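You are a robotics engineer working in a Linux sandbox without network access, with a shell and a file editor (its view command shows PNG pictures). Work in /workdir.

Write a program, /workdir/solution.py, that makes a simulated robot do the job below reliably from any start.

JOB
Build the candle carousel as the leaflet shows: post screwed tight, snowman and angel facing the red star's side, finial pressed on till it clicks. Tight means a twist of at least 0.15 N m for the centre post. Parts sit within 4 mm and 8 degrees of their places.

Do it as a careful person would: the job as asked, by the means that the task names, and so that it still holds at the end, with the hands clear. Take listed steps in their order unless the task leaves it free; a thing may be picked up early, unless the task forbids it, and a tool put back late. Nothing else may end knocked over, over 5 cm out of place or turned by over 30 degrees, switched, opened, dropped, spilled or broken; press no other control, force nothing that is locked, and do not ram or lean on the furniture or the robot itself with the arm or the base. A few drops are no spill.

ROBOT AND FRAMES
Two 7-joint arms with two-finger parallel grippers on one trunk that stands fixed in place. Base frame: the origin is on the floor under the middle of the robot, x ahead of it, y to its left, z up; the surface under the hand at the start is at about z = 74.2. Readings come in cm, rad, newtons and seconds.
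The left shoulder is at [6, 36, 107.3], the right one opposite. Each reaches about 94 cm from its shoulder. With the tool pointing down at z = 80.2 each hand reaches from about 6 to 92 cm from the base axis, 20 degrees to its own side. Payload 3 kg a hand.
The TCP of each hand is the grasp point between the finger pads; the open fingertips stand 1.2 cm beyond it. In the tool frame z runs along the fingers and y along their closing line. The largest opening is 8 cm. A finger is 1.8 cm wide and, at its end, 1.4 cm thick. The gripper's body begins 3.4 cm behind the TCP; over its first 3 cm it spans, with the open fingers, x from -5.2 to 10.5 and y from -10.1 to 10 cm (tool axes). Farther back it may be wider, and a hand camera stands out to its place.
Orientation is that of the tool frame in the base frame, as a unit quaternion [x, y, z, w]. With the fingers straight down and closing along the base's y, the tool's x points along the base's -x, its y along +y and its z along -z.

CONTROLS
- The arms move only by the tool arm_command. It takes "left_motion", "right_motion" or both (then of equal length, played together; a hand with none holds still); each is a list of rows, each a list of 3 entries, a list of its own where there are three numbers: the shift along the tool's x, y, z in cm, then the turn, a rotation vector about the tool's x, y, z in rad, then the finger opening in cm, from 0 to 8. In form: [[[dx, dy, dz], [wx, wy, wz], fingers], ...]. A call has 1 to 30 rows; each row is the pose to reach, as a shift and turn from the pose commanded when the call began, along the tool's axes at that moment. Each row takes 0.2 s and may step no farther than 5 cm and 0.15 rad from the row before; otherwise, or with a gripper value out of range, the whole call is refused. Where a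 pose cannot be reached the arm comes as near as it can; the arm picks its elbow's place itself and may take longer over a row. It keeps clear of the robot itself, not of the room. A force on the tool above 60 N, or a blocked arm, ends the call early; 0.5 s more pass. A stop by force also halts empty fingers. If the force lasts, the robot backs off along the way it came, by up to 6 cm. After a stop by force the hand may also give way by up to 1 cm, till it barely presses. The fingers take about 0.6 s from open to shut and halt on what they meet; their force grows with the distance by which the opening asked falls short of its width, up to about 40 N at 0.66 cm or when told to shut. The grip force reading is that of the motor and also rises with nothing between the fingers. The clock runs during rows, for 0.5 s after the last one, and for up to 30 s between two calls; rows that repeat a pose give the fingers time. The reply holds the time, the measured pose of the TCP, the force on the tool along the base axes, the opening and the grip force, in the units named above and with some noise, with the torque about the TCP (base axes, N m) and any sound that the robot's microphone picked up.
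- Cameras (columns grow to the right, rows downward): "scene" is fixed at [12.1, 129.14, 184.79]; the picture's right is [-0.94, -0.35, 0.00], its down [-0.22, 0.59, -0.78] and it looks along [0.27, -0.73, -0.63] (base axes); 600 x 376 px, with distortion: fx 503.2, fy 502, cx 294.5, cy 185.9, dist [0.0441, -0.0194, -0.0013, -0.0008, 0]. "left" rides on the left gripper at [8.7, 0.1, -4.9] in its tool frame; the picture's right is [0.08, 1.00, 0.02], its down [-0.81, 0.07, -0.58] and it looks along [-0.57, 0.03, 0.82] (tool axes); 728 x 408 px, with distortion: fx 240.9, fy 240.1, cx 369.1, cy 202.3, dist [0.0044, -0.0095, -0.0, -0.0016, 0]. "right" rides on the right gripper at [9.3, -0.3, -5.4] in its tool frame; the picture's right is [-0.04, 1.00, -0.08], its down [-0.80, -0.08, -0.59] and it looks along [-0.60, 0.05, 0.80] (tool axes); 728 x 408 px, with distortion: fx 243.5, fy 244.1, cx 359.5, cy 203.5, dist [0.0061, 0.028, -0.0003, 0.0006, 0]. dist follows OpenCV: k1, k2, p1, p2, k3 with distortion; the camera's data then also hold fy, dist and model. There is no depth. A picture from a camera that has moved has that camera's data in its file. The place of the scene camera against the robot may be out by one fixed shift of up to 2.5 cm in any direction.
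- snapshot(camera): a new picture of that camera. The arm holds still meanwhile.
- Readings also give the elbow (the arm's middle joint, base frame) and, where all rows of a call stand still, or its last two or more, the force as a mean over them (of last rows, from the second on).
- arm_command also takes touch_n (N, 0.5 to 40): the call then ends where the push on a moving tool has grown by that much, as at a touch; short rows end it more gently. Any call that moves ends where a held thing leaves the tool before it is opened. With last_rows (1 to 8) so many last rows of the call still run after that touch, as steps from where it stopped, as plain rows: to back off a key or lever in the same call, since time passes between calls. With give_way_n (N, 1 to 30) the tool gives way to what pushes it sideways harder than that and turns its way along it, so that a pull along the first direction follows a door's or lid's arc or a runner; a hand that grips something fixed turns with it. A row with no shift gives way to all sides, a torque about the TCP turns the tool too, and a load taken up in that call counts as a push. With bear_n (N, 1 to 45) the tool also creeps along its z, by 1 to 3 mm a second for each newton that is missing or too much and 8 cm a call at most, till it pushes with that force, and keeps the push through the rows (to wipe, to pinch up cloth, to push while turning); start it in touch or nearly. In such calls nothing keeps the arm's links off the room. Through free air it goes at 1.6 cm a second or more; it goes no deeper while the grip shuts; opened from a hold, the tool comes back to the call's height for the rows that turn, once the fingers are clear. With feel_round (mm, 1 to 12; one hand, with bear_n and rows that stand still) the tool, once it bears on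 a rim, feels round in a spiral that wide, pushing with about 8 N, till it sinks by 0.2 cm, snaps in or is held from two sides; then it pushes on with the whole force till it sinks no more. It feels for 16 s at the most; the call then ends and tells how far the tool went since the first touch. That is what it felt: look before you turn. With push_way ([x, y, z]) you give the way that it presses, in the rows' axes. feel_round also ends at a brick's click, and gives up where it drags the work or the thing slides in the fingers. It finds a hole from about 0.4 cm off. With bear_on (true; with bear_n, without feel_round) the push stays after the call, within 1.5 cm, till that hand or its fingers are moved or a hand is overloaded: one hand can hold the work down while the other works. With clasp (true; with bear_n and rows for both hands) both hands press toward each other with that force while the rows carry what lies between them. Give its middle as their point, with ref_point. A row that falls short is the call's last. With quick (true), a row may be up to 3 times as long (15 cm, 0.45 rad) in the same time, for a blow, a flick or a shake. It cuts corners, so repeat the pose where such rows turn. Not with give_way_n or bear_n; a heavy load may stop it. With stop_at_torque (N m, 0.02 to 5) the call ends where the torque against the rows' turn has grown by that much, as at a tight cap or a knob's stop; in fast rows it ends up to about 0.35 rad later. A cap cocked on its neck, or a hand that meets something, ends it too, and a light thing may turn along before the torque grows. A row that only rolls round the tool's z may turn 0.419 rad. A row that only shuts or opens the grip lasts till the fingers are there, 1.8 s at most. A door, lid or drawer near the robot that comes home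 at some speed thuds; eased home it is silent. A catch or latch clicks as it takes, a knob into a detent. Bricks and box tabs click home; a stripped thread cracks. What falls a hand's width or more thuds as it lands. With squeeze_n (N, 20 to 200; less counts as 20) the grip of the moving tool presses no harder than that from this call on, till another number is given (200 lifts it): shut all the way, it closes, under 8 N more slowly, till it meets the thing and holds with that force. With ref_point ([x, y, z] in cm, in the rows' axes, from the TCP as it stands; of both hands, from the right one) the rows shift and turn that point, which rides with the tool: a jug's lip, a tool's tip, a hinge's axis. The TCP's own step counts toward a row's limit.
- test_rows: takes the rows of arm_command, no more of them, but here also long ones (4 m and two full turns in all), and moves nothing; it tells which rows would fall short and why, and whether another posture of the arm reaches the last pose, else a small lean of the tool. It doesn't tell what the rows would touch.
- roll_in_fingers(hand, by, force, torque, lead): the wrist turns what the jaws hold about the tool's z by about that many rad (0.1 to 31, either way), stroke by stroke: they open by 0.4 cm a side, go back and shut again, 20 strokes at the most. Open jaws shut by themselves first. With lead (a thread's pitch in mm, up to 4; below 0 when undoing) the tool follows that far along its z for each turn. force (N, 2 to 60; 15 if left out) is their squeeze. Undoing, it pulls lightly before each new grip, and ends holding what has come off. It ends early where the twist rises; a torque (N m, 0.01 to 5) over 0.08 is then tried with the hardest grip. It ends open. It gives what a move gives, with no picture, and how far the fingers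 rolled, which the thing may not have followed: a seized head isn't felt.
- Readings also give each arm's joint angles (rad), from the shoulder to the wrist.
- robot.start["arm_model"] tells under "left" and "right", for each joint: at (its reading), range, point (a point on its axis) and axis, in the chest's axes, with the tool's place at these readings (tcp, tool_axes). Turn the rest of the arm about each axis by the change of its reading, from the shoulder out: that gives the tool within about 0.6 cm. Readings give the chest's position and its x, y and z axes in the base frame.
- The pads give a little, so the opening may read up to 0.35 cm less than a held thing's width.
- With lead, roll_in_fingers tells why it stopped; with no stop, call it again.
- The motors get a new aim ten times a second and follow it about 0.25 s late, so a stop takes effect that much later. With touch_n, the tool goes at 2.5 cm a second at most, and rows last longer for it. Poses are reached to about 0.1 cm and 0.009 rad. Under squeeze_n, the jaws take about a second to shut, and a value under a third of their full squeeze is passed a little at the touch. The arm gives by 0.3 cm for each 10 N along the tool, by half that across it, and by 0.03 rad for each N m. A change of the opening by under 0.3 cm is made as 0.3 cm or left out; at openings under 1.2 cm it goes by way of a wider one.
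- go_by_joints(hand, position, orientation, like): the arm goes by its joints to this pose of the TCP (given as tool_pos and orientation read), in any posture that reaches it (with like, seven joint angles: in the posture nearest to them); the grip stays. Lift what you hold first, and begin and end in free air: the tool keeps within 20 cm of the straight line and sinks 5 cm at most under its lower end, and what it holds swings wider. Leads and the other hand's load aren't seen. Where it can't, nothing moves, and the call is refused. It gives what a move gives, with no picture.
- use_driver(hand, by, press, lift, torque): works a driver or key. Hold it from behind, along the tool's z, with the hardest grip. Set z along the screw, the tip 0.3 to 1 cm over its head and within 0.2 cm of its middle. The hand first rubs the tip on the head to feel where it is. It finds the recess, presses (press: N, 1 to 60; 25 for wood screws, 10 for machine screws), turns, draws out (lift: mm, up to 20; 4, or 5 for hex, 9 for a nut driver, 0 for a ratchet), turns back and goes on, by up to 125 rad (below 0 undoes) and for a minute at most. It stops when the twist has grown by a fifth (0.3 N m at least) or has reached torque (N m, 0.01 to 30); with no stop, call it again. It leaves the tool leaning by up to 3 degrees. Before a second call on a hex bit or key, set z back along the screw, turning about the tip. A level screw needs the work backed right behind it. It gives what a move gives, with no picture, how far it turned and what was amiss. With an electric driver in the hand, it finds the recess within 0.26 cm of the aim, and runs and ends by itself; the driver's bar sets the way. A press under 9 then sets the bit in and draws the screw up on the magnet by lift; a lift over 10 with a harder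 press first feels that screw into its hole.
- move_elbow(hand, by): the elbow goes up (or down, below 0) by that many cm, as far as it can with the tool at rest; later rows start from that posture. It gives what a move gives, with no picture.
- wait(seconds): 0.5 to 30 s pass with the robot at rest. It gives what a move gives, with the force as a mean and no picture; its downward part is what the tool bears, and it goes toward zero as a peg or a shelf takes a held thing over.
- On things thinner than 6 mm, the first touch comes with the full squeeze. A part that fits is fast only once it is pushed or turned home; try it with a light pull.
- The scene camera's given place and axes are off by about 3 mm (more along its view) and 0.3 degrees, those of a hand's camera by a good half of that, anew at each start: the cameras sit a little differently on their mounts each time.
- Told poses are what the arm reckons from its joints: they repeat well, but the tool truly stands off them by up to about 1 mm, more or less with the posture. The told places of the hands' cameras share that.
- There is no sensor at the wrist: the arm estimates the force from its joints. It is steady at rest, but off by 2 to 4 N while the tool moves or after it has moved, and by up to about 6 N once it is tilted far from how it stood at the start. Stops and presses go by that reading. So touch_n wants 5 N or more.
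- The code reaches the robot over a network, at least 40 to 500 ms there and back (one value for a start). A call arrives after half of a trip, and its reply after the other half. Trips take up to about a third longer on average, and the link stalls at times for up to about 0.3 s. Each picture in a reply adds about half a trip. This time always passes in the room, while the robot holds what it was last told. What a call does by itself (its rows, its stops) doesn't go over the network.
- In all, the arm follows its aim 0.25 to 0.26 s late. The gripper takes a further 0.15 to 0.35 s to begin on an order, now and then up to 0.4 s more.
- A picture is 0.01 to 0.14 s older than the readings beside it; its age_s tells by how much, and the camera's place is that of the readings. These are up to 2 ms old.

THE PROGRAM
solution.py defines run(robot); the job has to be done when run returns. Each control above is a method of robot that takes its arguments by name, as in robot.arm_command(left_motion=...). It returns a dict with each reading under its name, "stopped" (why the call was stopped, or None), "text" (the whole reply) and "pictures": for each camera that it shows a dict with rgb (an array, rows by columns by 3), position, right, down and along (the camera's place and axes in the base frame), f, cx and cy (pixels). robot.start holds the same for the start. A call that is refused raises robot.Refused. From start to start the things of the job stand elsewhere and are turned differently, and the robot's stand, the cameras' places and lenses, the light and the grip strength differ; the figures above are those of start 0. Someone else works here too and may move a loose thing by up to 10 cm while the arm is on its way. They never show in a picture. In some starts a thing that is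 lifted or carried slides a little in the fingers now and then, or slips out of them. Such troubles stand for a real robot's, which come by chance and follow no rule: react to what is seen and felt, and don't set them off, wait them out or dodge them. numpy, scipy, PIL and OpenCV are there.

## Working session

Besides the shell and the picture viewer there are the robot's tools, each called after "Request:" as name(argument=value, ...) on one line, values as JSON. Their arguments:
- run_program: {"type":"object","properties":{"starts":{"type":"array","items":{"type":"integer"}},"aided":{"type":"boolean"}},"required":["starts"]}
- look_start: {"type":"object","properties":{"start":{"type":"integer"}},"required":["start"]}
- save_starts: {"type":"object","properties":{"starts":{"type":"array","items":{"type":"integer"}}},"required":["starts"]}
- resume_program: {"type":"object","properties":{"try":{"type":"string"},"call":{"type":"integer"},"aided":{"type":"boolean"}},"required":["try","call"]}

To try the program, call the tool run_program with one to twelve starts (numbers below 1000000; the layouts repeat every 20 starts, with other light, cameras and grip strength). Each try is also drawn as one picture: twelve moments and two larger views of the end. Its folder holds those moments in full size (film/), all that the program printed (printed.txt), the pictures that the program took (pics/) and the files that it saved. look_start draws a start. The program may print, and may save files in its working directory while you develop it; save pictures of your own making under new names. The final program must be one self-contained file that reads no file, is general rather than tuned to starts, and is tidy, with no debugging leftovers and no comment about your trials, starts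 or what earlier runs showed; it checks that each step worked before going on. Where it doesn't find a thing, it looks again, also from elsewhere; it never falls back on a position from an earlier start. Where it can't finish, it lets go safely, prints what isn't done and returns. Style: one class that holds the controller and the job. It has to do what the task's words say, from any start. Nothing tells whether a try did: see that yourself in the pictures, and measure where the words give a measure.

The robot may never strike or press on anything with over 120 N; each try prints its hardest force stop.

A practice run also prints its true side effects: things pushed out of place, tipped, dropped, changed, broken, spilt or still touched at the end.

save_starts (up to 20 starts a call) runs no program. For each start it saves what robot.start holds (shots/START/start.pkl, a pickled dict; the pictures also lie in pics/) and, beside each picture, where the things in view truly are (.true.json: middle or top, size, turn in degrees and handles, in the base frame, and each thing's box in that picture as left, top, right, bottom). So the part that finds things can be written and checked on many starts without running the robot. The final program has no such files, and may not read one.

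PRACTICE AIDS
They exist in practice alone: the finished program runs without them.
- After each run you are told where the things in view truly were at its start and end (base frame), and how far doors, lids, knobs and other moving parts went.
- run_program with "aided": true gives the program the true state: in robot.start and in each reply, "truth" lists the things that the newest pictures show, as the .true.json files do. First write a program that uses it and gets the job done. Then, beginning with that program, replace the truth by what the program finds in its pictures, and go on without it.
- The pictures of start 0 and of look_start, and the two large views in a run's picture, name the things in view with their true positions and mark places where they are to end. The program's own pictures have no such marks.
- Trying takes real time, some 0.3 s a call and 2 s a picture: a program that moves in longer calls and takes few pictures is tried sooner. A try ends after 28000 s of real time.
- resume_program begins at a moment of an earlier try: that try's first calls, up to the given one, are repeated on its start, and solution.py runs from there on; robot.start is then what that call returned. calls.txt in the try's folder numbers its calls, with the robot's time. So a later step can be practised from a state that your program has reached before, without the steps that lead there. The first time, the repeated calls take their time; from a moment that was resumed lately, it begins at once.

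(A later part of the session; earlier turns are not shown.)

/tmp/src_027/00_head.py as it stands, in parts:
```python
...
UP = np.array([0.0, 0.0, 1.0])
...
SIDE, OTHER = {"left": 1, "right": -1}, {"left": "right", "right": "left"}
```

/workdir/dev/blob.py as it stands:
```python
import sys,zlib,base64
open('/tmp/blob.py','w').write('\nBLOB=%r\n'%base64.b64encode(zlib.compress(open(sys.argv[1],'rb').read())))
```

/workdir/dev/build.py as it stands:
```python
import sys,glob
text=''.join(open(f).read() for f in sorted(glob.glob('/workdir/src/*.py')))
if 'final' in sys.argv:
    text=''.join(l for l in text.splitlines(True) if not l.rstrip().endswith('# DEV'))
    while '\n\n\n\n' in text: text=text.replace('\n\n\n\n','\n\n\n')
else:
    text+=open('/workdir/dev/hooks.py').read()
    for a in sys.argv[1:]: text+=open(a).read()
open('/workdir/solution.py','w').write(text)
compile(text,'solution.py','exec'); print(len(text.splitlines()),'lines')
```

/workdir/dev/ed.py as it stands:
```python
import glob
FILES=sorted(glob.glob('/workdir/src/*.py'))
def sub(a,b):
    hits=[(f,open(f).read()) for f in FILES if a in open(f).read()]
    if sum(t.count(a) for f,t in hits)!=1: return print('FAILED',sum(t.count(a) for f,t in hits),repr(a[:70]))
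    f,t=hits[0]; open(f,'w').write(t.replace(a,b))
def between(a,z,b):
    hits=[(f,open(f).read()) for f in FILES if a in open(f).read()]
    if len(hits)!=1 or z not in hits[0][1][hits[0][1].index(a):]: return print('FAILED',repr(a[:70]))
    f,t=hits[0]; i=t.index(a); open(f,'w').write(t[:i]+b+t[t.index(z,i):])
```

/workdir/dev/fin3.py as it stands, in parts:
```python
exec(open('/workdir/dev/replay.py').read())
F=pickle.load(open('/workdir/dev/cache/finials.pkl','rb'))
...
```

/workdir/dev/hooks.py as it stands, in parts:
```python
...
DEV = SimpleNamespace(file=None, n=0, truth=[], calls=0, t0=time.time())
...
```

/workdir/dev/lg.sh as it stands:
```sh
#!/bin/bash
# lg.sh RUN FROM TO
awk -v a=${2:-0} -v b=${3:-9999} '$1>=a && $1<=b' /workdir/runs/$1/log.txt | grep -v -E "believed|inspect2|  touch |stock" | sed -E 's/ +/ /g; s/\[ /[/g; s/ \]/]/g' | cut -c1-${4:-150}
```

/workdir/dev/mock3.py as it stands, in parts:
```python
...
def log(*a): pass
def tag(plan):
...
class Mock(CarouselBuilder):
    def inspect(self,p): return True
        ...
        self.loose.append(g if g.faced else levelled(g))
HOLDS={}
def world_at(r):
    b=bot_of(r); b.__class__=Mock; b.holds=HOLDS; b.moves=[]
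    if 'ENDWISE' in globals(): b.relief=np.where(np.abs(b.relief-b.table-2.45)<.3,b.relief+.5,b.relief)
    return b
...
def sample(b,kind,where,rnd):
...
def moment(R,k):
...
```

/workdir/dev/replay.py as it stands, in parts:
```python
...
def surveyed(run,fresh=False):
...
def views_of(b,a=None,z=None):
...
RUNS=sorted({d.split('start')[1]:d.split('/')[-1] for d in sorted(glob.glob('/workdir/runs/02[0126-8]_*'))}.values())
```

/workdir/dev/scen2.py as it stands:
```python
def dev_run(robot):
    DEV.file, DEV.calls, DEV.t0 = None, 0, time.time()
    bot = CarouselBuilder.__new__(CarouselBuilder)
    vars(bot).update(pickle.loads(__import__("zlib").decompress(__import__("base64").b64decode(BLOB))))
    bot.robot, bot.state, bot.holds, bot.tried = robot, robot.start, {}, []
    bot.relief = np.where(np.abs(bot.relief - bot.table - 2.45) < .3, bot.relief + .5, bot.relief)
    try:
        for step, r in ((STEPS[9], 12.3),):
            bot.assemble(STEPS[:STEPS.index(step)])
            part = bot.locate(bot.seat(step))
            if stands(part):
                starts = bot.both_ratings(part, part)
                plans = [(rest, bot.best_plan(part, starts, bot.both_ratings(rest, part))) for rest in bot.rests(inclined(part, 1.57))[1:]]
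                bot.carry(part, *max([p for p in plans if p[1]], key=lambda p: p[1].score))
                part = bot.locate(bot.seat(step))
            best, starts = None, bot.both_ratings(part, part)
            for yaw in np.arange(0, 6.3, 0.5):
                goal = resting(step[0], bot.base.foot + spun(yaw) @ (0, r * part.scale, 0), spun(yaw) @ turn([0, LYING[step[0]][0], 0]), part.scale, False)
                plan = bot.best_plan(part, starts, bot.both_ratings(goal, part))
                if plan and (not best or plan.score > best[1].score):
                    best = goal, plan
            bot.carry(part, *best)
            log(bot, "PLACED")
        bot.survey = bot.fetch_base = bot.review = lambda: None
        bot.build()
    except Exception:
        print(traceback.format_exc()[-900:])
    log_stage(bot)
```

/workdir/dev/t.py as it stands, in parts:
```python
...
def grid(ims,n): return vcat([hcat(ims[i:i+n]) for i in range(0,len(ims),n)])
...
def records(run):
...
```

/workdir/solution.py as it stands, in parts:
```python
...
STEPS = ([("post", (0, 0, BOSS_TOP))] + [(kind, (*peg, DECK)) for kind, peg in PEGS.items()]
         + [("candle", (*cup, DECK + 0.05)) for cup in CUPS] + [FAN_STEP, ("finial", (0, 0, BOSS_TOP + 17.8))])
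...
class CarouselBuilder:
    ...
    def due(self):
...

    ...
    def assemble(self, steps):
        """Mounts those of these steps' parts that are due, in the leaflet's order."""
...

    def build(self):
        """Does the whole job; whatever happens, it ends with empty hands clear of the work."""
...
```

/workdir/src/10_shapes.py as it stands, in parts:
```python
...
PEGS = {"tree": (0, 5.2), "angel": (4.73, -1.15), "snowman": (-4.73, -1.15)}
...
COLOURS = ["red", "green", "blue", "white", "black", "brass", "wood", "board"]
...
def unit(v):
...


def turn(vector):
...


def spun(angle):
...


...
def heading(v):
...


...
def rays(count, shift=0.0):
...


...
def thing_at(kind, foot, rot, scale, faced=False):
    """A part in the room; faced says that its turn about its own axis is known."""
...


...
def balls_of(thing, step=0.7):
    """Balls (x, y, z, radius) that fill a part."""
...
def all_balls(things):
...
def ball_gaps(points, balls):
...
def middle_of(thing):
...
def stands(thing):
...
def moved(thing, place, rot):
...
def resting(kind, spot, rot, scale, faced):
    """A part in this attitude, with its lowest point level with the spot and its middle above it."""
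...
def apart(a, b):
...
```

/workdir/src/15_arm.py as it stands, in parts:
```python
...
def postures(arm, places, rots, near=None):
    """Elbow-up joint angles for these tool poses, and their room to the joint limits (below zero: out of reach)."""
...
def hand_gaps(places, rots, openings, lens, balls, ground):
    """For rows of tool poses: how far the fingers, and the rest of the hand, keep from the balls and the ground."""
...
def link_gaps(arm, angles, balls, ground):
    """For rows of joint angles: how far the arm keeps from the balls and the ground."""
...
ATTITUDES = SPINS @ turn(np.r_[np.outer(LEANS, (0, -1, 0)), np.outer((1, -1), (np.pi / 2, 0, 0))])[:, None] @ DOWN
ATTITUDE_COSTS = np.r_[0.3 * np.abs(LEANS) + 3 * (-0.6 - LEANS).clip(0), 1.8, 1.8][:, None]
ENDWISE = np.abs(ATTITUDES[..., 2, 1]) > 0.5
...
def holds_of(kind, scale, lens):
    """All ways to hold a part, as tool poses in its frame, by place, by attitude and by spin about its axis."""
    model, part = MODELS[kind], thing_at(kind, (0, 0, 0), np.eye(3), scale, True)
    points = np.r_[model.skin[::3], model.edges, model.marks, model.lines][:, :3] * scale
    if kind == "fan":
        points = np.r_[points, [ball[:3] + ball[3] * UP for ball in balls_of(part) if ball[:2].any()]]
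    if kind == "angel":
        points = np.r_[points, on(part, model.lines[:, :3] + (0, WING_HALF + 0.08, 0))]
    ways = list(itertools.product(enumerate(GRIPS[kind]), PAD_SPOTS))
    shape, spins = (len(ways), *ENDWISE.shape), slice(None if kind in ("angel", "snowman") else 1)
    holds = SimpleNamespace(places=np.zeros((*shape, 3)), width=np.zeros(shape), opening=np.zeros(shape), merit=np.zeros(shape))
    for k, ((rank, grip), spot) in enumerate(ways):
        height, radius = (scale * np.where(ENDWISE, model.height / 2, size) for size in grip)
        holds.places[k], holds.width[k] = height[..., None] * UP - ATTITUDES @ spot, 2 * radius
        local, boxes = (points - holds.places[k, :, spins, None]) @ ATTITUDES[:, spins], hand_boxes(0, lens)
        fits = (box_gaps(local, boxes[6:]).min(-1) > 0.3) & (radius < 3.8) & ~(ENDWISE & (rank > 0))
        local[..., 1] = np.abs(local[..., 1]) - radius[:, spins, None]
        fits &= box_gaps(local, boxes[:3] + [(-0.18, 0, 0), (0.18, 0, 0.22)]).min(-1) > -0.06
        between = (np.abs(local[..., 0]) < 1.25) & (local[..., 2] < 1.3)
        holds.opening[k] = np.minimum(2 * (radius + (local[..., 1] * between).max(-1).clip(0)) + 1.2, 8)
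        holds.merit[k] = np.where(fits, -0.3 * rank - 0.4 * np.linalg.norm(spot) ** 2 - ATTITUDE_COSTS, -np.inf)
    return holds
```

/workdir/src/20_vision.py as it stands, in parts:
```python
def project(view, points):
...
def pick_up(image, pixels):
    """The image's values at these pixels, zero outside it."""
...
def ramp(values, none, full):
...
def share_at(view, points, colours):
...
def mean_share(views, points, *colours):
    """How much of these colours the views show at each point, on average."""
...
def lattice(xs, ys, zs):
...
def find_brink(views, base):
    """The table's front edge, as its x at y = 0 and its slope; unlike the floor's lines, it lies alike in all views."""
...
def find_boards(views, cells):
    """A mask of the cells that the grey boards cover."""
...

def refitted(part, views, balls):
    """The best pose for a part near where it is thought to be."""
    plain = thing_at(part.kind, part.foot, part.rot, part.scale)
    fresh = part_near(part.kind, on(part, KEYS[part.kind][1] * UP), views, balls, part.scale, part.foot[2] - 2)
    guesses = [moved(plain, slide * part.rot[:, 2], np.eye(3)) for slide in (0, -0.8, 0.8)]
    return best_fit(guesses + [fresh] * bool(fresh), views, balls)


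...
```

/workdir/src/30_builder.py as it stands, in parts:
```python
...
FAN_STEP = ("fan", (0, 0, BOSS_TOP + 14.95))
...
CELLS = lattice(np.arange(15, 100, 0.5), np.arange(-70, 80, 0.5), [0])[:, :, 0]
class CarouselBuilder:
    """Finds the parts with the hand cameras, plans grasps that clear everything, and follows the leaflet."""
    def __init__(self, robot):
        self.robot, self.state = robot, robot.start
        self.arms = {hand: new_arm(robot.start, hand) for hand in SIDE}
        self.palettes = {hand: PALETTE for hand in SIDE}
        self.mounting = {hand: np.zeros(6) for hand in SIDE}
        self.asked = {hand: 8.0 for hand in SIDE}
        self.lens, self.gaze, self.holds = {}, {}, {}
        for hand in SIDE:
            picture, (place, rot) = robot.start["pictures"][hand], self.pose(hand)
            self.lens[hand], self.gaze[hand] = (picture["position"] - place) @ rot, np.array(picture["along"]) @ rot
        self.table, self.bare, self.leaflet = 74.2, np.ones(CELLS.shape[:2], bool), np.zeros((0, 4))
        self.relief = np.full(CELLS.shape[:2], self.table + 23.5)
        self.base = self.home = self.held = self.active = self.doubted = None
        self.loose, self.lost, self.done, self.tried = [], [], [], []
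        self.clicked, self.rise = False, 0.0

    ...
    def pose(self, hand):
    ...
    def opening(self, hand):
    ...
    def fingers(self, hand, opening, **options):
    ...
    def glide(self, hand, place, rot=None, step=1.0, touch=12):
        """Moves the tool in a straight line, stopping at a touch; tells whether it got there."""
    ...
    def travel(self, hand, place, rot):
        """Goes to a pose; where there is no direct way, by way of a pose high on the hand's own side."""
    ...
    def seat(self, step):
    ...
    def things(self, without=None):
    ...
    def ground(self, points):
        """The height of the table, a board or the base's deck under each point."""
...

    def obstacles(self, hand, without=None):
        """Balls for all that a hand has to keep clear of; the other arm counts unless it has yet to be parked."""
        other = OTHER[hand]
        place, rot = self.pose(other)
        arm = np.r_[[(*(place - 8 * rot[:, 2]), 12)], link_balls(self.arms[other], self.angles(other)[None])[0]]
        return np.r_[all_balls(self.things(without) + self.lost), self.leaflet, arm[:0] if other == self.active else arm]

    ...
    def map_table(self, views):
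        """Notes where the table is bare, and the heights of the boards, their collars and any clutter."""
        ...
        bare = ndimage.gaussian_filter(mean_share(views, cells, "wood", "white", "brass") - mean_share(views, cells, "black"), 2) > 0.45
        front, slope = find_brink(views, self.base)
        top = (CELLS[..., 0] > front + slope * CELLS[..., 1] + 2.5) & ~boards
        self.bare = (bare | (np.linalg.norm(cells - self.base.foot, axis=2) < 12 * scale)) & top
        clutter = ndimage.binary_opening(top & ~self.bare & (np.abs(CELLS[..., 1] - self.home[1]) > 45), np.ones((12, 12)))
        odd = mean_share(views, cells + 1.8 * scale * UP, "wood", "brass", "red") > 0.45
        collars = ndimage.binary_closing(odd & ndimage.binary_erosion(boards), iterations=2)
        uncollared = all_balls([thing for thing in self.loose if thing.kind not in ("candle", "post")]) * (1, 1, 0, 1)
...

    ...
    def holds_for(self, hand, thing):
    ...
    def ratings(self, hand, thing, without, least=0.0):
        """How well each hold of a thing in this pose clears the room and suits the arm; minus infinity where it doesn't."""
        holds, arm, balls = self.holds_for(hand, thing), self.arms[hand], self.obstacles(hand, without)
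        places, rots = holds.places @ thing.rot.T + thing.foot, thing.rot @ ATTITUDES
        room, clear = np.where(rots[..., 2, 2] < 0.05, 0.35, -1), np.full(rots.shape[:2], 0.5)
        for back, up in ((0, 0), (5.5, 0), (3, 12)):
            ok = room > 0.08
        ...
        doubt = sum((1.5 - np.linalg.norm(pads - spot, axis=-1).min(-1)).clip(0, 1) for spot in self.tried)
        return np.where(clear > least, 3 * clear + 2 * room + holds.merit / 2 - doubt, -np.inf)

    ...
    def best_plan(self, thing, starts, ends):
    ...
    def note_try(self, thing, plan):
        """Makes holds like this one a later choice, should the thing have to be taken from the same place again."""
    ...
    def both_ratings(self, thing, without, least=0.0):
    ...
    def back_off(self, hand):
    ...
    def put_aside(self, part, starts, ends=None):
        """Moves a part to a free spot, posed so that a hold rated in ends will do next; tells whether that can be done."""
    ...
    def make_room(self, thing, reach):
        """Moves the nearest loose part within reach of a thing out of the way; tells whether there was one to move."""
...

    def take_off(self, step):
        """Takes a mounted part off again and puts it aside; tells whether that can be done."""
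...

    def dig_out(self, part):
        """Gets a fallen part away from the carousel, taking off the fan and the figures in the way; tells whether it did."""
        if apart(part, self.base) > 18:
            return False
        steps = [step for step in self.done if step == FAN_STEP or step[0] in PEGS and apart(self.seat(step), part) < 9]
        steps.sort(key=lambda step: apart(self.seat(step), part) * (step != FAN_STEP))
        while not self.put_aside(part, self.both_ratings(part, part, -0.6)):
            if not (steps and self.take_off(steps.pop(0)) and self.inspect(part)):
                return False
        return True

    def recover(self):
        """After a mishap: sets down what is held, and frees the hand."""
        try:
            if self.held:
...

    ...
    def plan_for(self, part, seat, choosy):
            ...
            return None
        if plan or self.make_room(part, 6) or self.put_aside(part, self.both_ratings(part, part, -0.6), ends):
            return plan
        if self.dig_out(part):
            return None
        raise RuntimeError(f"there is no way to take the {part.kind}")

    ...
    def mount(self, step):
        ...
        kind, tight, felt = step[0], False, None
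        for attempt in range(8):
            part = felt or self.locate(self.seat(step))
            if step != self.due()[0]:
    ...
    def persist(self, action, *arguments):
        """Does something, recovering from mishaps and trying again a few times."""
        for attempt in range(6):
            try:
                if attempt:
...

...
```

Request:
resume_program(try="032_start1015", call=1295, aided=true)

```text
start 1015: the program ran to its end; ended at 3138 s after 8 calls; force stops 0; side effects: none; picture: runs/033_start1015/film.png
truly, at the start (base frame, cm): carousel base middle [70.6, 15.1, 75.8], turned -95.0 degrees; fan wheel middle [69.3, 42.0, 76.2], turned 132.0 degrees; wooden tree middle [75.3, -1.3, 78.3], turned -33.0 degrees; wooden snowman middle [60.1, -7.1, 78.1], turned 92.0 degrees; wooden angel middle [69.6, -3.8, 77.9], turned 145.0 degrees; thin candle middle [64.6, -14.0, 78.3], turned 16.0 degrees; thin candle middle [69.9, -9.3, 78.3], turned 96.0 degrees; thin candle middle [74.9, -12.1, 78.3], turned 149.0 degrees; thin candle middle [80.7, -7.7, 78.3], turned 94.0 degrees; centre post middle [57.4, 31.5, 84.5], turned 57.0 degrees; brass finial middle [55.2, 37.5, 75.8], turned -110.0 degrees; candle board middle [71.3, -7.5, 74.9], turned -69.0 degrees; fan board middle [67.1, 37.8, 75.3], turned -87.0 degrees
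truly, at the end (base frame, cm): carousel base middle [46.3, 7.9, 75.8], turned -54.0 degrees; fan wheel middle [46.4, 7.9, 93.6], turned 78.0 degrees; wooden tree middle [50.6, 11.0, 79.9], turned -87.0 degrees; wooden snowman middle [42.5, 11.1, 79.7], turned -52.0 degrees; wooden angel middle [48.2, 3.2, 79.5], turned -58.0 degrees; thin candle middle [47.6, 16.3, 79.9], turned -40.0 degrees; thin candle middle [54.7, 6.6, 79.9], turned -154.0 degrees; thin candle middle [37.9, 9.2, 79.9], turned -147.0 degrees; thin candle middle [45.0, -0.4, 79.9], turned 115.0 degrees; centre post middle [46.3, 7.9, 86.5], turned -155.0 degrees; brass finial middle [49.6, 27.1, 74.9], turned -27.0 degrees; fan board middle [67.1, 37.8, 75.3], turned -87.0 degrees; candle board middle [71.3, -7.5, 74.9], turned -69.0 degrees
Traceback (most recent call last):
  File "solution.py", line 1883, in dev_run
    bot.carry(part, *best)
    ~~~~~~~~~^^^^^^^^^^^^^
TypeError: Value after * must be an iterable, not NoneType
```

```bash
cd /workdir && bash dev/lg.sh 033_start1015 0 300 125 | grep -v -E "track|inhand|pregrasp" | head -32
```

```text
 8 3137 inspect3 finial [49.57 27.19 74.97] t84 m0.49 p0.92 | err [-0.03 0.09 0.07] t82
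 8 3137 STAGE 9 real 17 cpu 9
```

```bash
cd /workdir && cat > /tmp/a.py <<'EOF'
__name__='m'
exec(open('/workdir/dev/mock3.py').read())
r=moment(records('026_start73'),9); b=world_at(r); b.base=thing_at('base',(43.8,1.6,b.table),spun(np.radians(-59)),b.base.scale)
p=resting('finial',np.array([52.69,11.06,b.table]),spun(heading(np.array([-.35,.93])))@turn([0,1.47,0]),b.base.scale,False); b.loose=[p]
print(b.relief[60:85,150:175].max()-b.table, b.relief.min()-b.table)
for hand in ['left']:
    H=b.holds_for(hand,p); balls=b.obstacles(hand,p); rt=b.ratings(hand,p,p)
    for l in (-2,-1):
        for s in range(24):
            Q=p.rot@ATTITUDES[l,s]
            if Q[2,2]>-.55 or Q[:2,2]@(p.foot-b.base.foot)[:2]>1: continue
            o=[]
            for w in (4,5):
                P=p.rot@H.places[w,l,s]+p.foot
                G=np.array([np.ravel(hand_gaps((P-back*Q[:,2]+up*UP)[None],Q[None],H.opening[w,l,s],b.lens[hand],balls,b.ground)) for back,up in ((0, 0), (2.5, 0), (5.5, 0), (0, 2.5), (0, 5.5), (5.5, 6), (0, 11), (5.5, 13))])
                o.append('f%.2f@%d b%.2f@%d'%(G[:,0].min(),G[:,0].argmin(),G[:,1].min(),G[:,1].argmin()))
            a,room=postures(b.arms[hand],P[None],Q[None])
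            print(hand,l,s,'tilt%.0f'%np.degrees(np.arccos(-Q[2,2])),*o,'room%.2f'%room[0],'link%.1f'%link_gaps(b.arms[hand],a,balls,b.ground)[0],rt[4:6,l,s])
EOF
python /tmp/a.py
```

```text
0.0 0.0
left -2 18 tilt6 f0.30@0 b-2.51@5 f-2.15@0 b-2.71@5 room0.78 link-3.9 [-inf -inf]
left -2 19 tilt16 f-0.05@0 b-1.88@6 f-1.78@0 b-1.69@6 room0.75 link-2.1 [-inf -inf]
left -2 20 tilt30 f-0.34@0 b-0.86@4 f-1.40@0 b-1.24@4 room0.66 link0.5 [-inf -inf]
left -2 21 tilt45 f-0.57@0 b0.33@0 f-1.05@0 b-0.21@4 room0.56 link5.1 [-inf -inf]
left -1 6 tilt6 f-2.15@0 b-2.24@2 f0.30@0 b-1.24@2 room0.78 link-3.9 [-inf -inf]
left -1 7 tilt16 f-1.78@0 b-0.44@6 f-0.05@0 b0.50@6 room0.73 link-2.3 [-inf -inf]
left -1 8 tilt30 f-1.40@0 b-0.02@0 f-0.34@0 b-0.52@0 room0.64 link0.8 [-inf -inf]
left -1 9 tilt45 f-1.05@0 b-3.05@0 f-0.57@0 b-3.76@0 room0.54 link5.6 [-inf -inf]
```

```bash
cd /workdir && python - <<'EOF'
exec(open('/workdir/dev/ed.py').read())
sub("return np.where(clear > least, 3 * clear","return np.where(clear > least * (doubt < 1), 3 * clear")
sub('''        """How well each hold of a thing in this pose clears the room and suits the arm; minus infinity where it doesn't."""
''','''        """How well each hold of a thing in this pose clears the room and suits the arm; minus infinity where it doesn't.

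        With least below zero, holds that graze something by so much count too, unless they have been tried.
        """
''')
sub("        for attempt in range(6):\n            try:","        for attempt in range(8):\n            try:")
EOF
sed -i 's/bot.both_ratings(goal, part))/bot.both_ratings(goal, part, -0.4))/; s/12.3/11.9/' dev/scen2.py;  python dev/build.py /tmp/blob.py dev/scen2.py
cat > /tmp/a.py <<'EOF'
exec(open('/workdir/dev/t.py').read())
bot=CarouselBuilder.__new__(CarouselBuilder); vars(bot).update(pickle.load(open('/workdir/runs/033_start1015/stage_8.pkl','rb'))); bot.holds={}
part=bot.loose[0]; starts=bot.both_ratings(part,part); print({h:s[:,-2:].max() for h,s in starts.items()})
for yaw in np.arange(0, 6.3, 0.5):
    goal = resting('finial', bot.base.foot + spun(yaw) @ (0, 11.9 * part.scale, 0), spun(yaw) @ turn([0, 1.47, 0]), part.scale, False)
    plan = bot.best_plan(part, starts, bot.both_ratings(goal, part,-.4)); print(plan and (round(plan.score,1),bool(plan.endwise)),end=' ')
EOF
python /tmp/a.py
```

```text
1892 lines
{'left': np.float64(0.22396641587731958), 'right': np.float64(-inf)}
None (np.float64(-1.5), True) None None None None None None None None None None None 
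```

Request:
resume_program(try="032_start1015", call=1295, aided=true)

```text
start 1015: the program crashed; ended at 3198 s after 27 calls; force stops 0; side effects: none; picture: runs/034_start1015/film.png
truly, at the start (base frame, cm): carousel base middle [70.6, 15.1, 75.8], turned -95.0 degrees; fan wheel middle [69.3, 42.0, 76.2], turned 132.0 degrees; wooden tree middle [75.3, -1.3, 78.3], turned -33.0 degrees; wooden snowman middle [60.1, -7.1, 78.1], turned 92.0 degrees; wooden angel middle [69.6, -3.8, 77.9], turned 145.0 degrees; thin candle middle [64.6, -14.0, 78.3], turned 16.0 degrees; thin candle middle [69.9, -9.3, 78.3], turned 96.0 degrees; thin candle middle [74.9, -12.1, 78.3], turned 149.0 degrees; thin candle middle [80.7, -7.7, 78.3], turned 94.0 degrees; centre post middle [57.4, 31.5, 84.5], turned 57.0 degrees; brass finial middle [55.2, 37.5, 75.8], turned -110.0 degrees; candle board middle [71.3, -7.5, 74.9], turned -69.0 degrees; fan board middle [67.1, 37.8, 75.3], turned -87.0 degrees
truly, at the end (base frame, cm): carousel base middle [46.3, 7.9, 75.8], turned -54.0 degrees; fan wheel middle [46.4, 7.9, 93.6], turned 78.0 degrees; wooden tree middle [50.6, 11.0, 79.9], turned -87.0 degrees; wooden snowman middle [42.5, 11.1, 79.7], turned -52.0 degrees; wooden angel middle [48.2, 3.2, 79.5], turned -58.0 degrees; thin candle middle [47.6, 16.3, 79.9], turned -40.0 degrees; thin candle middle [54.7, 6.6, 79.9], turned -154.0 degrees; thin candle middle [37.9, 9.2, 79.9], turned -147.0 degrees; thin candle middle [45.0, -0.4, 79.9], turned 115.0 degrees; centre post middle [46.3, 7.9, 86.5], turned -155.0 degrees; brass finial middle [40.5, 18.5, 74.9], turned 125.0 degrees
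Giving up: Can't get local object 'dev_run.<locals>.<lambda>'.
Not done: finial.
Traceback (most recent call last):
  File "solution.py", line 1782, in run
    return dev_run(robot)  # DEV
  File "solution.py", line 1892, in dev_run
    log_stage(bot)
    ~~~~~~~~~^^^^^
  File "solution.py", line 1849, in log_stage
    pickle.dump({k: v for k, v in vars(bot).items() if k not in ("robot", "state", "holds")} | {"state": slim(bot)}, f)
    ~~~~~~~~~~~^^^^^^^^^^^^^^^^^^^^^^^^^^^^^^^^^^^^^^^^^^^^^^^^^^^^^^^^^^^^^^^^^^^^^^^^^^^^^^^^^^^^^^^^^^^^^^^^^^^^^^^^
AttributeError: Can't get local object 'dev_run.<locals>.<lambda>'
```

```bash
cd /workdir && bash dev/lg.sh 034_start1015 0 300 125 | grep -v -E "track|inhand|pregrasp" | head -32
```

```text
 8 3137 inspect3 finial [49.57 27.21 74.97] t84 m0.50 p0.92 | err [-0.03 0.11 0.07] t82
 8 3137 grasp finial left way 5 lean 516 score -1.52
 15 3160 width 3.5 3.49 off [-0.02 0. 0.05]
 23 3188 lowered [-0.04 -0.02 0.01] [0.1, 0.9, -1.0] True
 25 3193 PLACED
```

```bash
cd /workdir && python - <<'EOF'
s=open('dev/scen2.py').read()
s=s.replace("        bot.survey = bot.fetch_base = bot.review = lambda: None\n        bot.build()\n","        bot.assemble(STEPS)\n        print('due', bot.due())\n")
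open('dev/scen2.py','w').write(s)
EOF
python dev/blob.py runs/032_start1015/stage_30.pkl && python dev/build.py /tmp/blob.py dev/scen2.py; tail -8 solution.py; ls runs | tail -4
```

```text
1892 lines
                    best = goal, plan
            bot.carry(part, *best)
            log(bot, "PLACED")
        bot.assemble(STEPS)
        print('due', bot.due())
    except Exception:
        print(traceback.format_exc()[-900:])
    log_stage(bot)
031_start1015
032_start1015
033_start1015
034_start1015
```

Request:
resume_program(try="032_start1015", call=1295, aided=true)

```text
start 1015: the program ran to its end; ended at 6789 s after 1309 calls; force stops 0; side effects: cc fan was dropped, not set down; picture: runs/035_start1015/film.png
truly, at the start (base frame, cm): carousel base middle [70.6, 15.1, 75.8], turned -95.0 degrees; fan wheel middle [69.3, 42.0, 76.2], turned 132.0 degrees; wooden tree middle [75.3, -1.3, 78.3], turned -33.0 degrees; wooden snowman middle [60.1, -7.1, 78.1], turned 92.0 degrees; wooden angel middle [69.6, -3.8, 77.9], turned 145.0 degrees; thin candle middle [64.6, -14.0, 78.3], turned 16.0 degrees; thin candle middle [69.9, -9.3, 78.3], turned 96.0 degrees; thin candle middle [74.9, -12.1, 78.3], turned 149.0 degrees; thin candle middle [80.7, -7.7, 78.3], turned 94.0 degrees; centre post middle [57.4, 31.5, 84.5], turned 57.0 degrees; brass finial middle [55.2, 37.5, 75.8], turned -110.0 degrees; candle board middle [71.3, -7.5, 74.9], turned -69.0 degrees; fan board middle [67.1, 37.8, 75.3], turned -87.0 degrees
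truly, at the end (base frame, cm): carousel base middle [46.4, 7.5, 75.8], turned -53.0 degrees; fan wheel middle [42.1, 37.1, 75.2], turned -94.0 degrees; wooden tree middle [50.7, 10.7, 79.9], turned -86.0 degrees; wooden snowman middle [42.6, 10.7, 79.7], turned -54.0 degrees; wooden angel middle [48.4, 2.9, 79.5], turned -58.0 degrees; thin candle middle [47.6, 15.9, 79.9], turned -40.0 degrees; thin candle middle [54.8, 6.3, 79.9], turned -154.0 degrees; thin candle middle [38.1, 8.7, 79.9], turned -146.0 degrees; thin candle middle [45.2, -0.9, 79.9], turned 116.0 degrees; centre post middle [46.4, 7.5, 86.5], turned -154.0 degrees; brass finial middle [41.9, 18.0, 74.9], turned 91.0 degrees; fan board middle [67.1, 37.8, 75.3], turned -87.0 degrees; candle board middle [71.3, -7.5, 74.9], turned -69.0 degrees
Trouble: the fingers didn't get round the finial as planned.
Trouble: there is no way to take the finial.
Trouble: there is no way to take the finial.
Trouble: there is no way to take the finial.
Trouble: there is no way to take the finial.
Trouble: there is no way to take the finial.
Trouble: there is no way to take the finial.
Trouble: the fan slipped out of the fingers.
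due [('fan', (0, 0, 17.7)), ('finial', (0, 0, 20.55))]
```

```bash
cd /workdir && bash dev/lg.sh $(ls runs | tail -1) 25 300 125 | grep -v -E "track|inhand|pregrasp" | head -28
```

```text
 25 3192 PLACED
 25 3192 STAGE 9 real 56 cpu 10
 34 3206 inspect3 finial [40.68 18.84 74.92] t84 m0.58 p0.84 | err [0.18 0.14 0.02] t82
 34 3206 mount finial [-7.19 10.03 -20.52] False 0.0
 34 3206 grasp finial left way 5 lean 516 score -1.21
 40 3232 width 2.35 3.49 off [-0.05 0.15 0.01]
 42 3237 TROUBLE the fingers didn't get round the finial as planned
 63 3287 inspect3 finial [41.92 18.09 74.83] t84 m0.59 p0.87 | err [0.02 0.09 -0.07] t84
 63 3287 mount finial [-6.24 10.77 -20.61] False 0.0
 70 3318 inspect3 fan [46.44 7.55 93.72] t0 m0.53 p0.75 | err [0.04 0.05 0.12] t0
 70 3318 grasp fan left way 0 lean 0 score 4.24
 76 3334 width 2.18 2.16 off [0.01 -0.01 -0.]
 84 3360 lowered [0.08 -0.03 -0.04] [1.3, 0.6, -0.4] True
 98 3396 inspect3 finial [41.87 18.16 74.84] t84 m0.52 p0.83 | err [-0.03 0.16 -0.06] t84
 110 3436 inspect3 snowman [42.55 10.66 79.75] t0 y-52.0 m0.63 p0.45 c0.79 | err [-0.05 0.06 0.05] t0 dy0.0
 110 3436 grasp snowman left way 9 lean 25 score 3.33
 116 3457 width 2.21 2.24 off [-0.03 0.01 -0.]
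 123 3482 lowered [-0.01 0.04 -0.07] [2.7, 0.2, 0.0] True
 140 3531 inspect3 finial [41.82 18.17 74.97] t84 m0.51 p0.91 | err [-0.08 0.17 0.07] t84
 140 3531 TROUBLE there is no way to take the finial
 162 3597 inspect3 finial [41.88 18.18 74.87] t84 m0.53 p0.83 | err [-0.02 0.18 -0.03] t84
 162 3597 STAGE 7 real 361 cpu 81
 168 3614 inspect3 snowman [59.48 23.53 77.26] t0 y-135.0 m0.64 p0.61 c1.56 | err [-0.02 0.03 0.06] t0 dy0.0
 168 3614 mount snowman [16.93 12.83 -2.44] False 81.9
 168 3614 grasp snowman left way 9 lean 25 score 3.41
 177 3633 width 2.11 2.24 off [-0.05 -0.03 0.]
 185 3661 lowered [-0.05 -0.07 0.07] [0.3, 0.1, 0.6] True
 186 3663 pressed [-0.04 -0.08 0.07] [-2.4, -1.2, 7.1]
```

```bash
cd /workdir && python - <<'EOF'
exec(open('/workdir/dev/ed.py').read())
sub('''    return holds
''','''    return holds


def stances():
    """In the form of holds, the ways to stand shut fingers just over a spot, for a push along its x axis."""
    offsets, slant = np.array([0, 0.6, -0.6, 1.1, -1.1])[:, None, None], np.abs(ATTITUDES[..., 2, 0])
    places = offsets[..., None] * (0, 1, 0) + (0.3 + 0.9 * slant)[..., None] * UP - 1.2 * ATTITUDES[..., 2]
    merit = np.where(ATTITUDES[..., 2, 2] < -0.6, -np.abs(offsets) - slant, -np.inf)
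    return SimpleNamespace(places=places, width=np.zeros(merit.shape), opening=np.zeros(merit.shape), merit=merit)
''')
sub("-0.3 * rank - 0.4 * np.linalg.norm(spot) ** 2 - ATTITUDE_COSTS","-0.3 * rank - (0.4 + ENDWISE) * (spot @ spot) - ATTITUDE_COSTS")
sub("clip(0), 1.8, 1.8]","clip(0), 1.3, 1.3]")
sub("self.lens, self.gaze, self.holds = {}, {}, {}",'self.lens, self.gaze, self.holds = {}, {}, {(hand, "spot"): stances() for hand in SIDE}')
sub('''        front, slope = find_brink(views, self.base)
        top = (CELLS[..., 0] > front + slope * CELLS[..., 1] + 2.5) & ~boards
''','''        self.brink = find_brink(views, self.base)
        top = (self.inland(CELLS) > 2.5) & ~boards
''')
sub("self.base = self.home = self.held","self.base = self.home = self.brink = self.held")
sub('''    def obstacles(''','''    def inland(self, points):
        """How far each point is from the table's front edge."""
        return points[..., 0] - self.brink[0] - self.brink[1] * points[..., 1]

    def obstacles(''')
sub('''    def take_off(''','''    def lanes(self, part):
        """The free level shifts that give a part more room, each with that room; the best first."""
        balls, others = balls_of(part), np.r_[all_balls(self.things(part)), self.leaflet]

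        def room(shift, margin):
            points = balls[:, None, :3] + shift + rays(12) * (balls[:, None, 3:] + margin).clip(0)
            return np.mean((ball_gaps(points, others) > 0) & (self.ground(points) < points[..., 2] - 0.35))

        def ease(shift):
            return room(shift, 1.2) + room(shift, 2.6) - (1 - self.inland(part.foot + shift) / 8).clip(0)

        shifts = [way * length for way in rays(24) for length in (3, 6.5)
                  if all(room(way * run, -0.4) == 1 for run in np.arange(0.5, length + 0.5, 0.5))]
        lanes = [(ease(shift), shift) for shift in shifts if self.inland(part.foot + shift) > 3]
        return sorted((lane for lane in lanes if lane[0] > ease(0) + 0.04), key=lambda lane: -lane[0])

    def nudge(self, part):
        """Pushes a lying part that is too hemmed in to be gripped out into the open; tells whether there was a way."""
        options, balls, middle = [], balls_of(part), middle_of(part)
        for ease, shift in [] if stands(part) else self.lanes(part):
            way = unit(shift)
            behind_part = middle - way * (((middle - balls[:, :3]) @ way + balls[:, 3]).max() + 2)
            spot = thing_at("spot", (*behind_part[:2], self.ground(middle)), spun(heading(way)), 1, True)
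            ends = self.both_ratings(moved(spot, shift + 0.6 * way, np.eye(3)), part)
            midway = self.both_ratings(moved(spot, shift / 2, np.eye(3)), part)
            plan = self.best_plan(spot, self.both_ratings(spot, None), {hand: np.minimum(ends[hand], midway[hand]) for hand in SIDE})
            if plan and plan.score > -1.5:
                options.append((plan.score + 6 * ease, spot, shift + 0.6 * way, plan))
            if len(options) == 5:
                break
        if options:
            self.shove(part, *max(options, key=lambda option: option[0])[1:])
        return bool(options)

    def shove(self, part, spot, shift, plan):
        """Sets the shut fingers down on a spot behind a part and moves them slowly along."""
        hand, place, rot = plan.hand, spot.rot @ plan.place + spot.foot, spot.rot @ plan.rot
        log(self, "NUDGE", part.kind, hand, shift, plan.place, round(plan.score, 1))  # DEV
        self.note_try(spot, plan)
        self.fingers(hand, 0)
        self.travel(hand, place - 5.5 * rot[:, 2], rot)
        if self.glide(hand, place, rot, 0.4, 7):
            self.glide(hand, place + shift, rot, 0.25, 8)
            part.foot = part.foot + 0.85 * (self.pose(hand)[0] - place)
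        self.back_off(hand)

    def take_off(''')
between('    def dig_out(','    def recover(','''    def dig_out(self, part):
        """Gets a fallen part away from the carousel, taking off the fan and the figures in the way; tells whether it did."""
        steps = [step for step in self.done if step == FAN_STEP or step[0] in PEGS and apart(self.seat(step), part) < 8]
        steps.sort(key=lambda step: apart(self.seat(step), part) * (step != FAN_STEP))
        for _ in range(7):
            if apart(part, self.base) > 18 or self.put_aside(part, self.both_ratings(part, part)):
                return True
            if not (self.nudge(part) or steps and self.take_off(steps.pop(0))):
                break
            if not self.inspect(part):
                raise RuntimeError(f"the {part.kind} has moved")
        return self.put_aside(part, self.both_ratings(part, part, -0.6))

''')
sub('''        if plan or self.make_room(part, 6) or self.put_aside(part, self.both_ratings(part, part, -0.6), ends):
            return plan
        if self.dig_out(part):
            return None
''','''        if plan or self.make_room(part, 6) or self.nudge(part):
            return plan
        if self.dig_out(part) if apart(part, self.base) <= 18 else self.put_aside(part, self.both_ratings(part, part, -0.6), ends):
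            return None
''')
EOF
python - <<'EOF'
s=open('/workdir/dev/mock3.py').read()
s=s.replace("HOLDS={}\n","""    def shove(self,part,spot,shift,plan):
        self.moves.append('N%.0f '%np.linalg.norm(shift)+tag(plan)); self.note_try(spot,plan); part.foot=part.foot+shift-.6*unit(shift)
        m=middle_of(part); part.foot=resting(part.kind,np.r_[m[:2],self.ground(m)],part.rot,part.scale,part.faced).foot
HOLDS={}
""").replace("b.holds=HOLDS;","b.holds=HOLDS; HOLDS.update({(h,'spot'):stances() for h in SIDE}); b.brink=getattr(b,'brink',(CELLS[b.bare][:,0].min()-2.5,0));")
open('/workdir/dev/mock3.py','w').write(s)
EOF
time (OMP_NUM_THREADS=1 timeout 570 python dev/mock3.py 026_start73 9 10 rim collar > /tmp/o0 2>&1 & OMP_NUM_THREADS=1 timeout 570 python dev/mock3.py 026_start73 9 10 deck > /tmp/o1 2>&1; wait); cat /tmp/o0 /tmp/o1 | cut -c8-
```

```text
rim r12.6 N7 l15 s1.2, finL E s0.1, ok 67s
rim r12.9 finL l105 s1.0, ok 11s
rim r12.9 N7 l-42 s1.5, finL E s-0.1, ok 74s
rim r12.5 N7 l-42 s1.3, finL E s-0.1, ok 69s
rim r13.4 ok 2s
rim r14.0 finL E s0.0, ok 10s
rim r12.9 N7 l-42 s1.1, finL E s0.1, ok 65s
rim r14.0 ok 2s
rim r13.1 N4 l-42 s0.9, finL E s-0.1, ok 56s
rim r13.9 finL E s-0.5, ok 10s
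collar r30.9 finL E s0.8, ok 10s
collar r27.2 finL E s0.3, ok 11s
collar r27.0 finL E s0.3, ok 10s
collar r31.5 finL E s0.3, ok 10s
collar r30.1 finL l105 s1.0, ok 10s
collar r27.6 finL E s1.1, ok 10s
collar r31.2 finL E s0.6, ok 10s
collar r31.1 FAIL 35s
collar r31.0 FAIL 37s
deck r3.8 fanS l0 s4.4, treS l35 s3.2, angS l35 s3.0, FAIL 125s
deck r8.6 fanS l0 s4.4, N7 l-42 s1.0, finL l42 s3.5, ok 187s
deck r9.8 fanS l0 s4.4, finL E s-0.1, ok 206s
real	9m30.009s
user	18m44.436s
sys	0m4.995s
```

```bash
cd /workdir && cat > /tmp/a.py <<'EOF'
__name__='m'
exec(open('/workdir/dev/mock3.py').read())
r=moment(records('026_start73'),9); rnd=np.random.default_rng(1); ims=[]
for i in range(10):
    b=world_at(r); p=sample(b,'finial','collar',rnd)
    if i<7: continue
    b.loose=[p]; m=middle_of(p); L=b.lanes(p); print(m,len(L),[(round(e,2),round(np.degrees(heading(s))),round(np.linalg.norm(s))) for e,s in L[:12]])
    G=lattice(np.arange(-8,8,.05),np.arange(-8,8,.05),[0])[:,:,0]+m
    im=np.dstack([(b.ground(G)-b.table)*70]*3).astype(np.uint8); im[ball_gaps(G,balls_of(p))<0]=(0,200,255)
    for e,s in L: cv2.line(im,(160,160),(int(160+s[1]*20),int(160+s[0]*20)),(0,0,255))
    ims.append(im)
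cv2.imwrite('/tmp/c.png',np.hstack(ims))
EOF
python /tmp/a.py | sed 's/np.float64//g'
```

```text
[ 71.46 -13.82  76.99] 10 [((2.0), 90, 6), ((2.0), 105, 6), ((2.0), 120, 6), ((2.0), 135, 7), ((1.97), 150, 6), ((1.88), 105, 3), ((1.87), 120, 3), ((1.85), 90, 3), ((1.83), 135, 3), ((1.67), 150, 3)]
[ 71.51 -13.54  76.99] 11 [((2.0), 90, 6), ((2.0), 105, 6), ((2.0), 120, 6), ((2.0), 135, 7), ((1.98), 150, 6), ((1.9), 120, 3), ((1.88), 105, 3), ((1.87), 90, 3), ((1.85), 135, 3), ((1.77), 75, 3), ((1.73), 150, 3)]
[ 67.52 -19.63  76.99] 22 [((2.0), -135, 6), ((2.0), -120, 6), ((2.0), -105, 6), ((2.0), -90, 6), ((2.0), -75, 3), ((2.0), -75, 6), ((2.0), -60, 3), ((2.0), -60, 6), ((2.0), -45, 6), ((2.0), -30, 6), ((1.97), -150, 6), ((1.97), -90, 3)]
```

View /tmp/c.png

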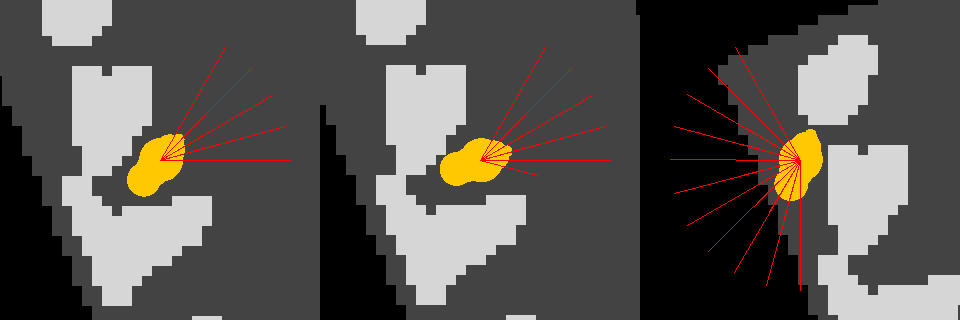

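```bash
cd /workdir && cat > /tmp/a.py <<'EOF'
exec(open('/workdir/dev/replay.py').read())
ims=[]
for s in '73 38 62 1016 45 1005 68 1015'.split():
    run=[r for r in RUNS if r.endswith('start'+s)][0]; b=surveyed(run); V=views_of(b); sc=b.base.scale; cells=CELLS+b.table*UP
    boards=find_boards(V,cells+.9*sc*UP)
    odd = mean_share(V, cells + 1.8 * sc * UP, "wood", "brass", "red") > 0.45
    free = sum(share_at(v, cells + 1.8 * sc * UP, COLOURS.index('board'))[0] for v in V) > 1.2
    def tidy(o):
        c=ndimage.binary_closing(o & ndimage.binary_erosion(boards), iterations=2)
        un = all_balls([t for t in b.loose if t.kind not in ("candle", "post")]) * (1, 1, 0, 1)
        c[c] = ball_gaps(CELLS[c], un) > 0.9
        return ndimage.binary_opening(c, np.ones((3, 3)))
    im=np.zeros(boards.shape+(3,),np.uint8); im[boards]=70; im[tidy(odd)]=(0,0,200); im[tidy(odd&~free)]=220
    im=cv2.resize(im,None,fx=3,fy=3,interpolation=0)
    for t in b.loose:
        if t.kind in('candle','post'):
            c=(t.foot[:2]-CELLS[0,0,:2])*6+1; cv2.circle(im,(int(c[1]),int(c[0])),7 if t.kind=='candle' else 9,(0,200,0))
    c=((b.base.foot[:2]-CELLS[0,0,:2])*6).astype(int); im=im[c[0]-95:c[0]+95,c[1]-230:c[1]+250].copy(); cv2.putText(im,s,(220,20),0,.5,(0,255,255)); ims.append(im)
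cv2.imwrite('/tmp/c.png',grid(ims,2))
EOF
python /tmp/a.py
```

```text
(no output)
```

View /tmp/c.png

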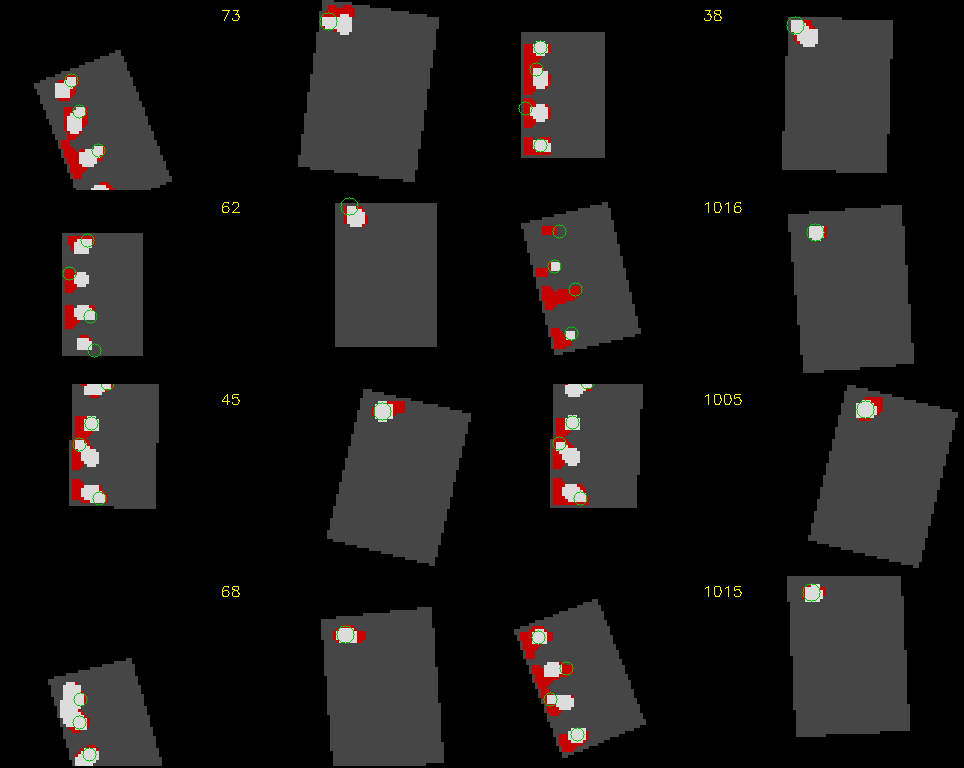

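```bash
cd /workdir && python - <<'EOF'
exec(open('/workdir/dev/ed.py').read())
sub('''def refitted(''','''def find_collars(views, palettes, cells):
    """A mask of the cells, just over the boards, at which nearly all views show something warmer than their grey."""
    total, count = 0, 0.1
    for view in views:
        (board, deck, _), pixels = palettes[view.hand][:, 1:], project(view, cells)
        warmth = (pick_up(view.shades, pixels)[..., 1:] - board) @ (deck - board) / np.sum((deck - board) ** 2)
        seen = pick_up(view.open, pixels)
        total, count = total + seen * ramp(warmth, 0.15, 0.45), count + seen
    return total / count > 0.74


def refitted(''')
sub('odd = mean_share(views, cells + 1.8 * scale * UP, "wood", "brass", "red") > 0.45\n        collars = ndimage.binary_closing(odd & ','collars = find_collars(views, self.palettes, cells + 1.8 * scale * UP)\n        collars = ndimage.binary_closing(collars & ')
EOF
sed -i 's/im\[tidy(odd&~free)\]/im[tidy(find_collars(V,b.palettes,cells+1.8*sc*UP))]/' /tmp/a.py; python /tmp/a.py
```

```text
(no output)
```

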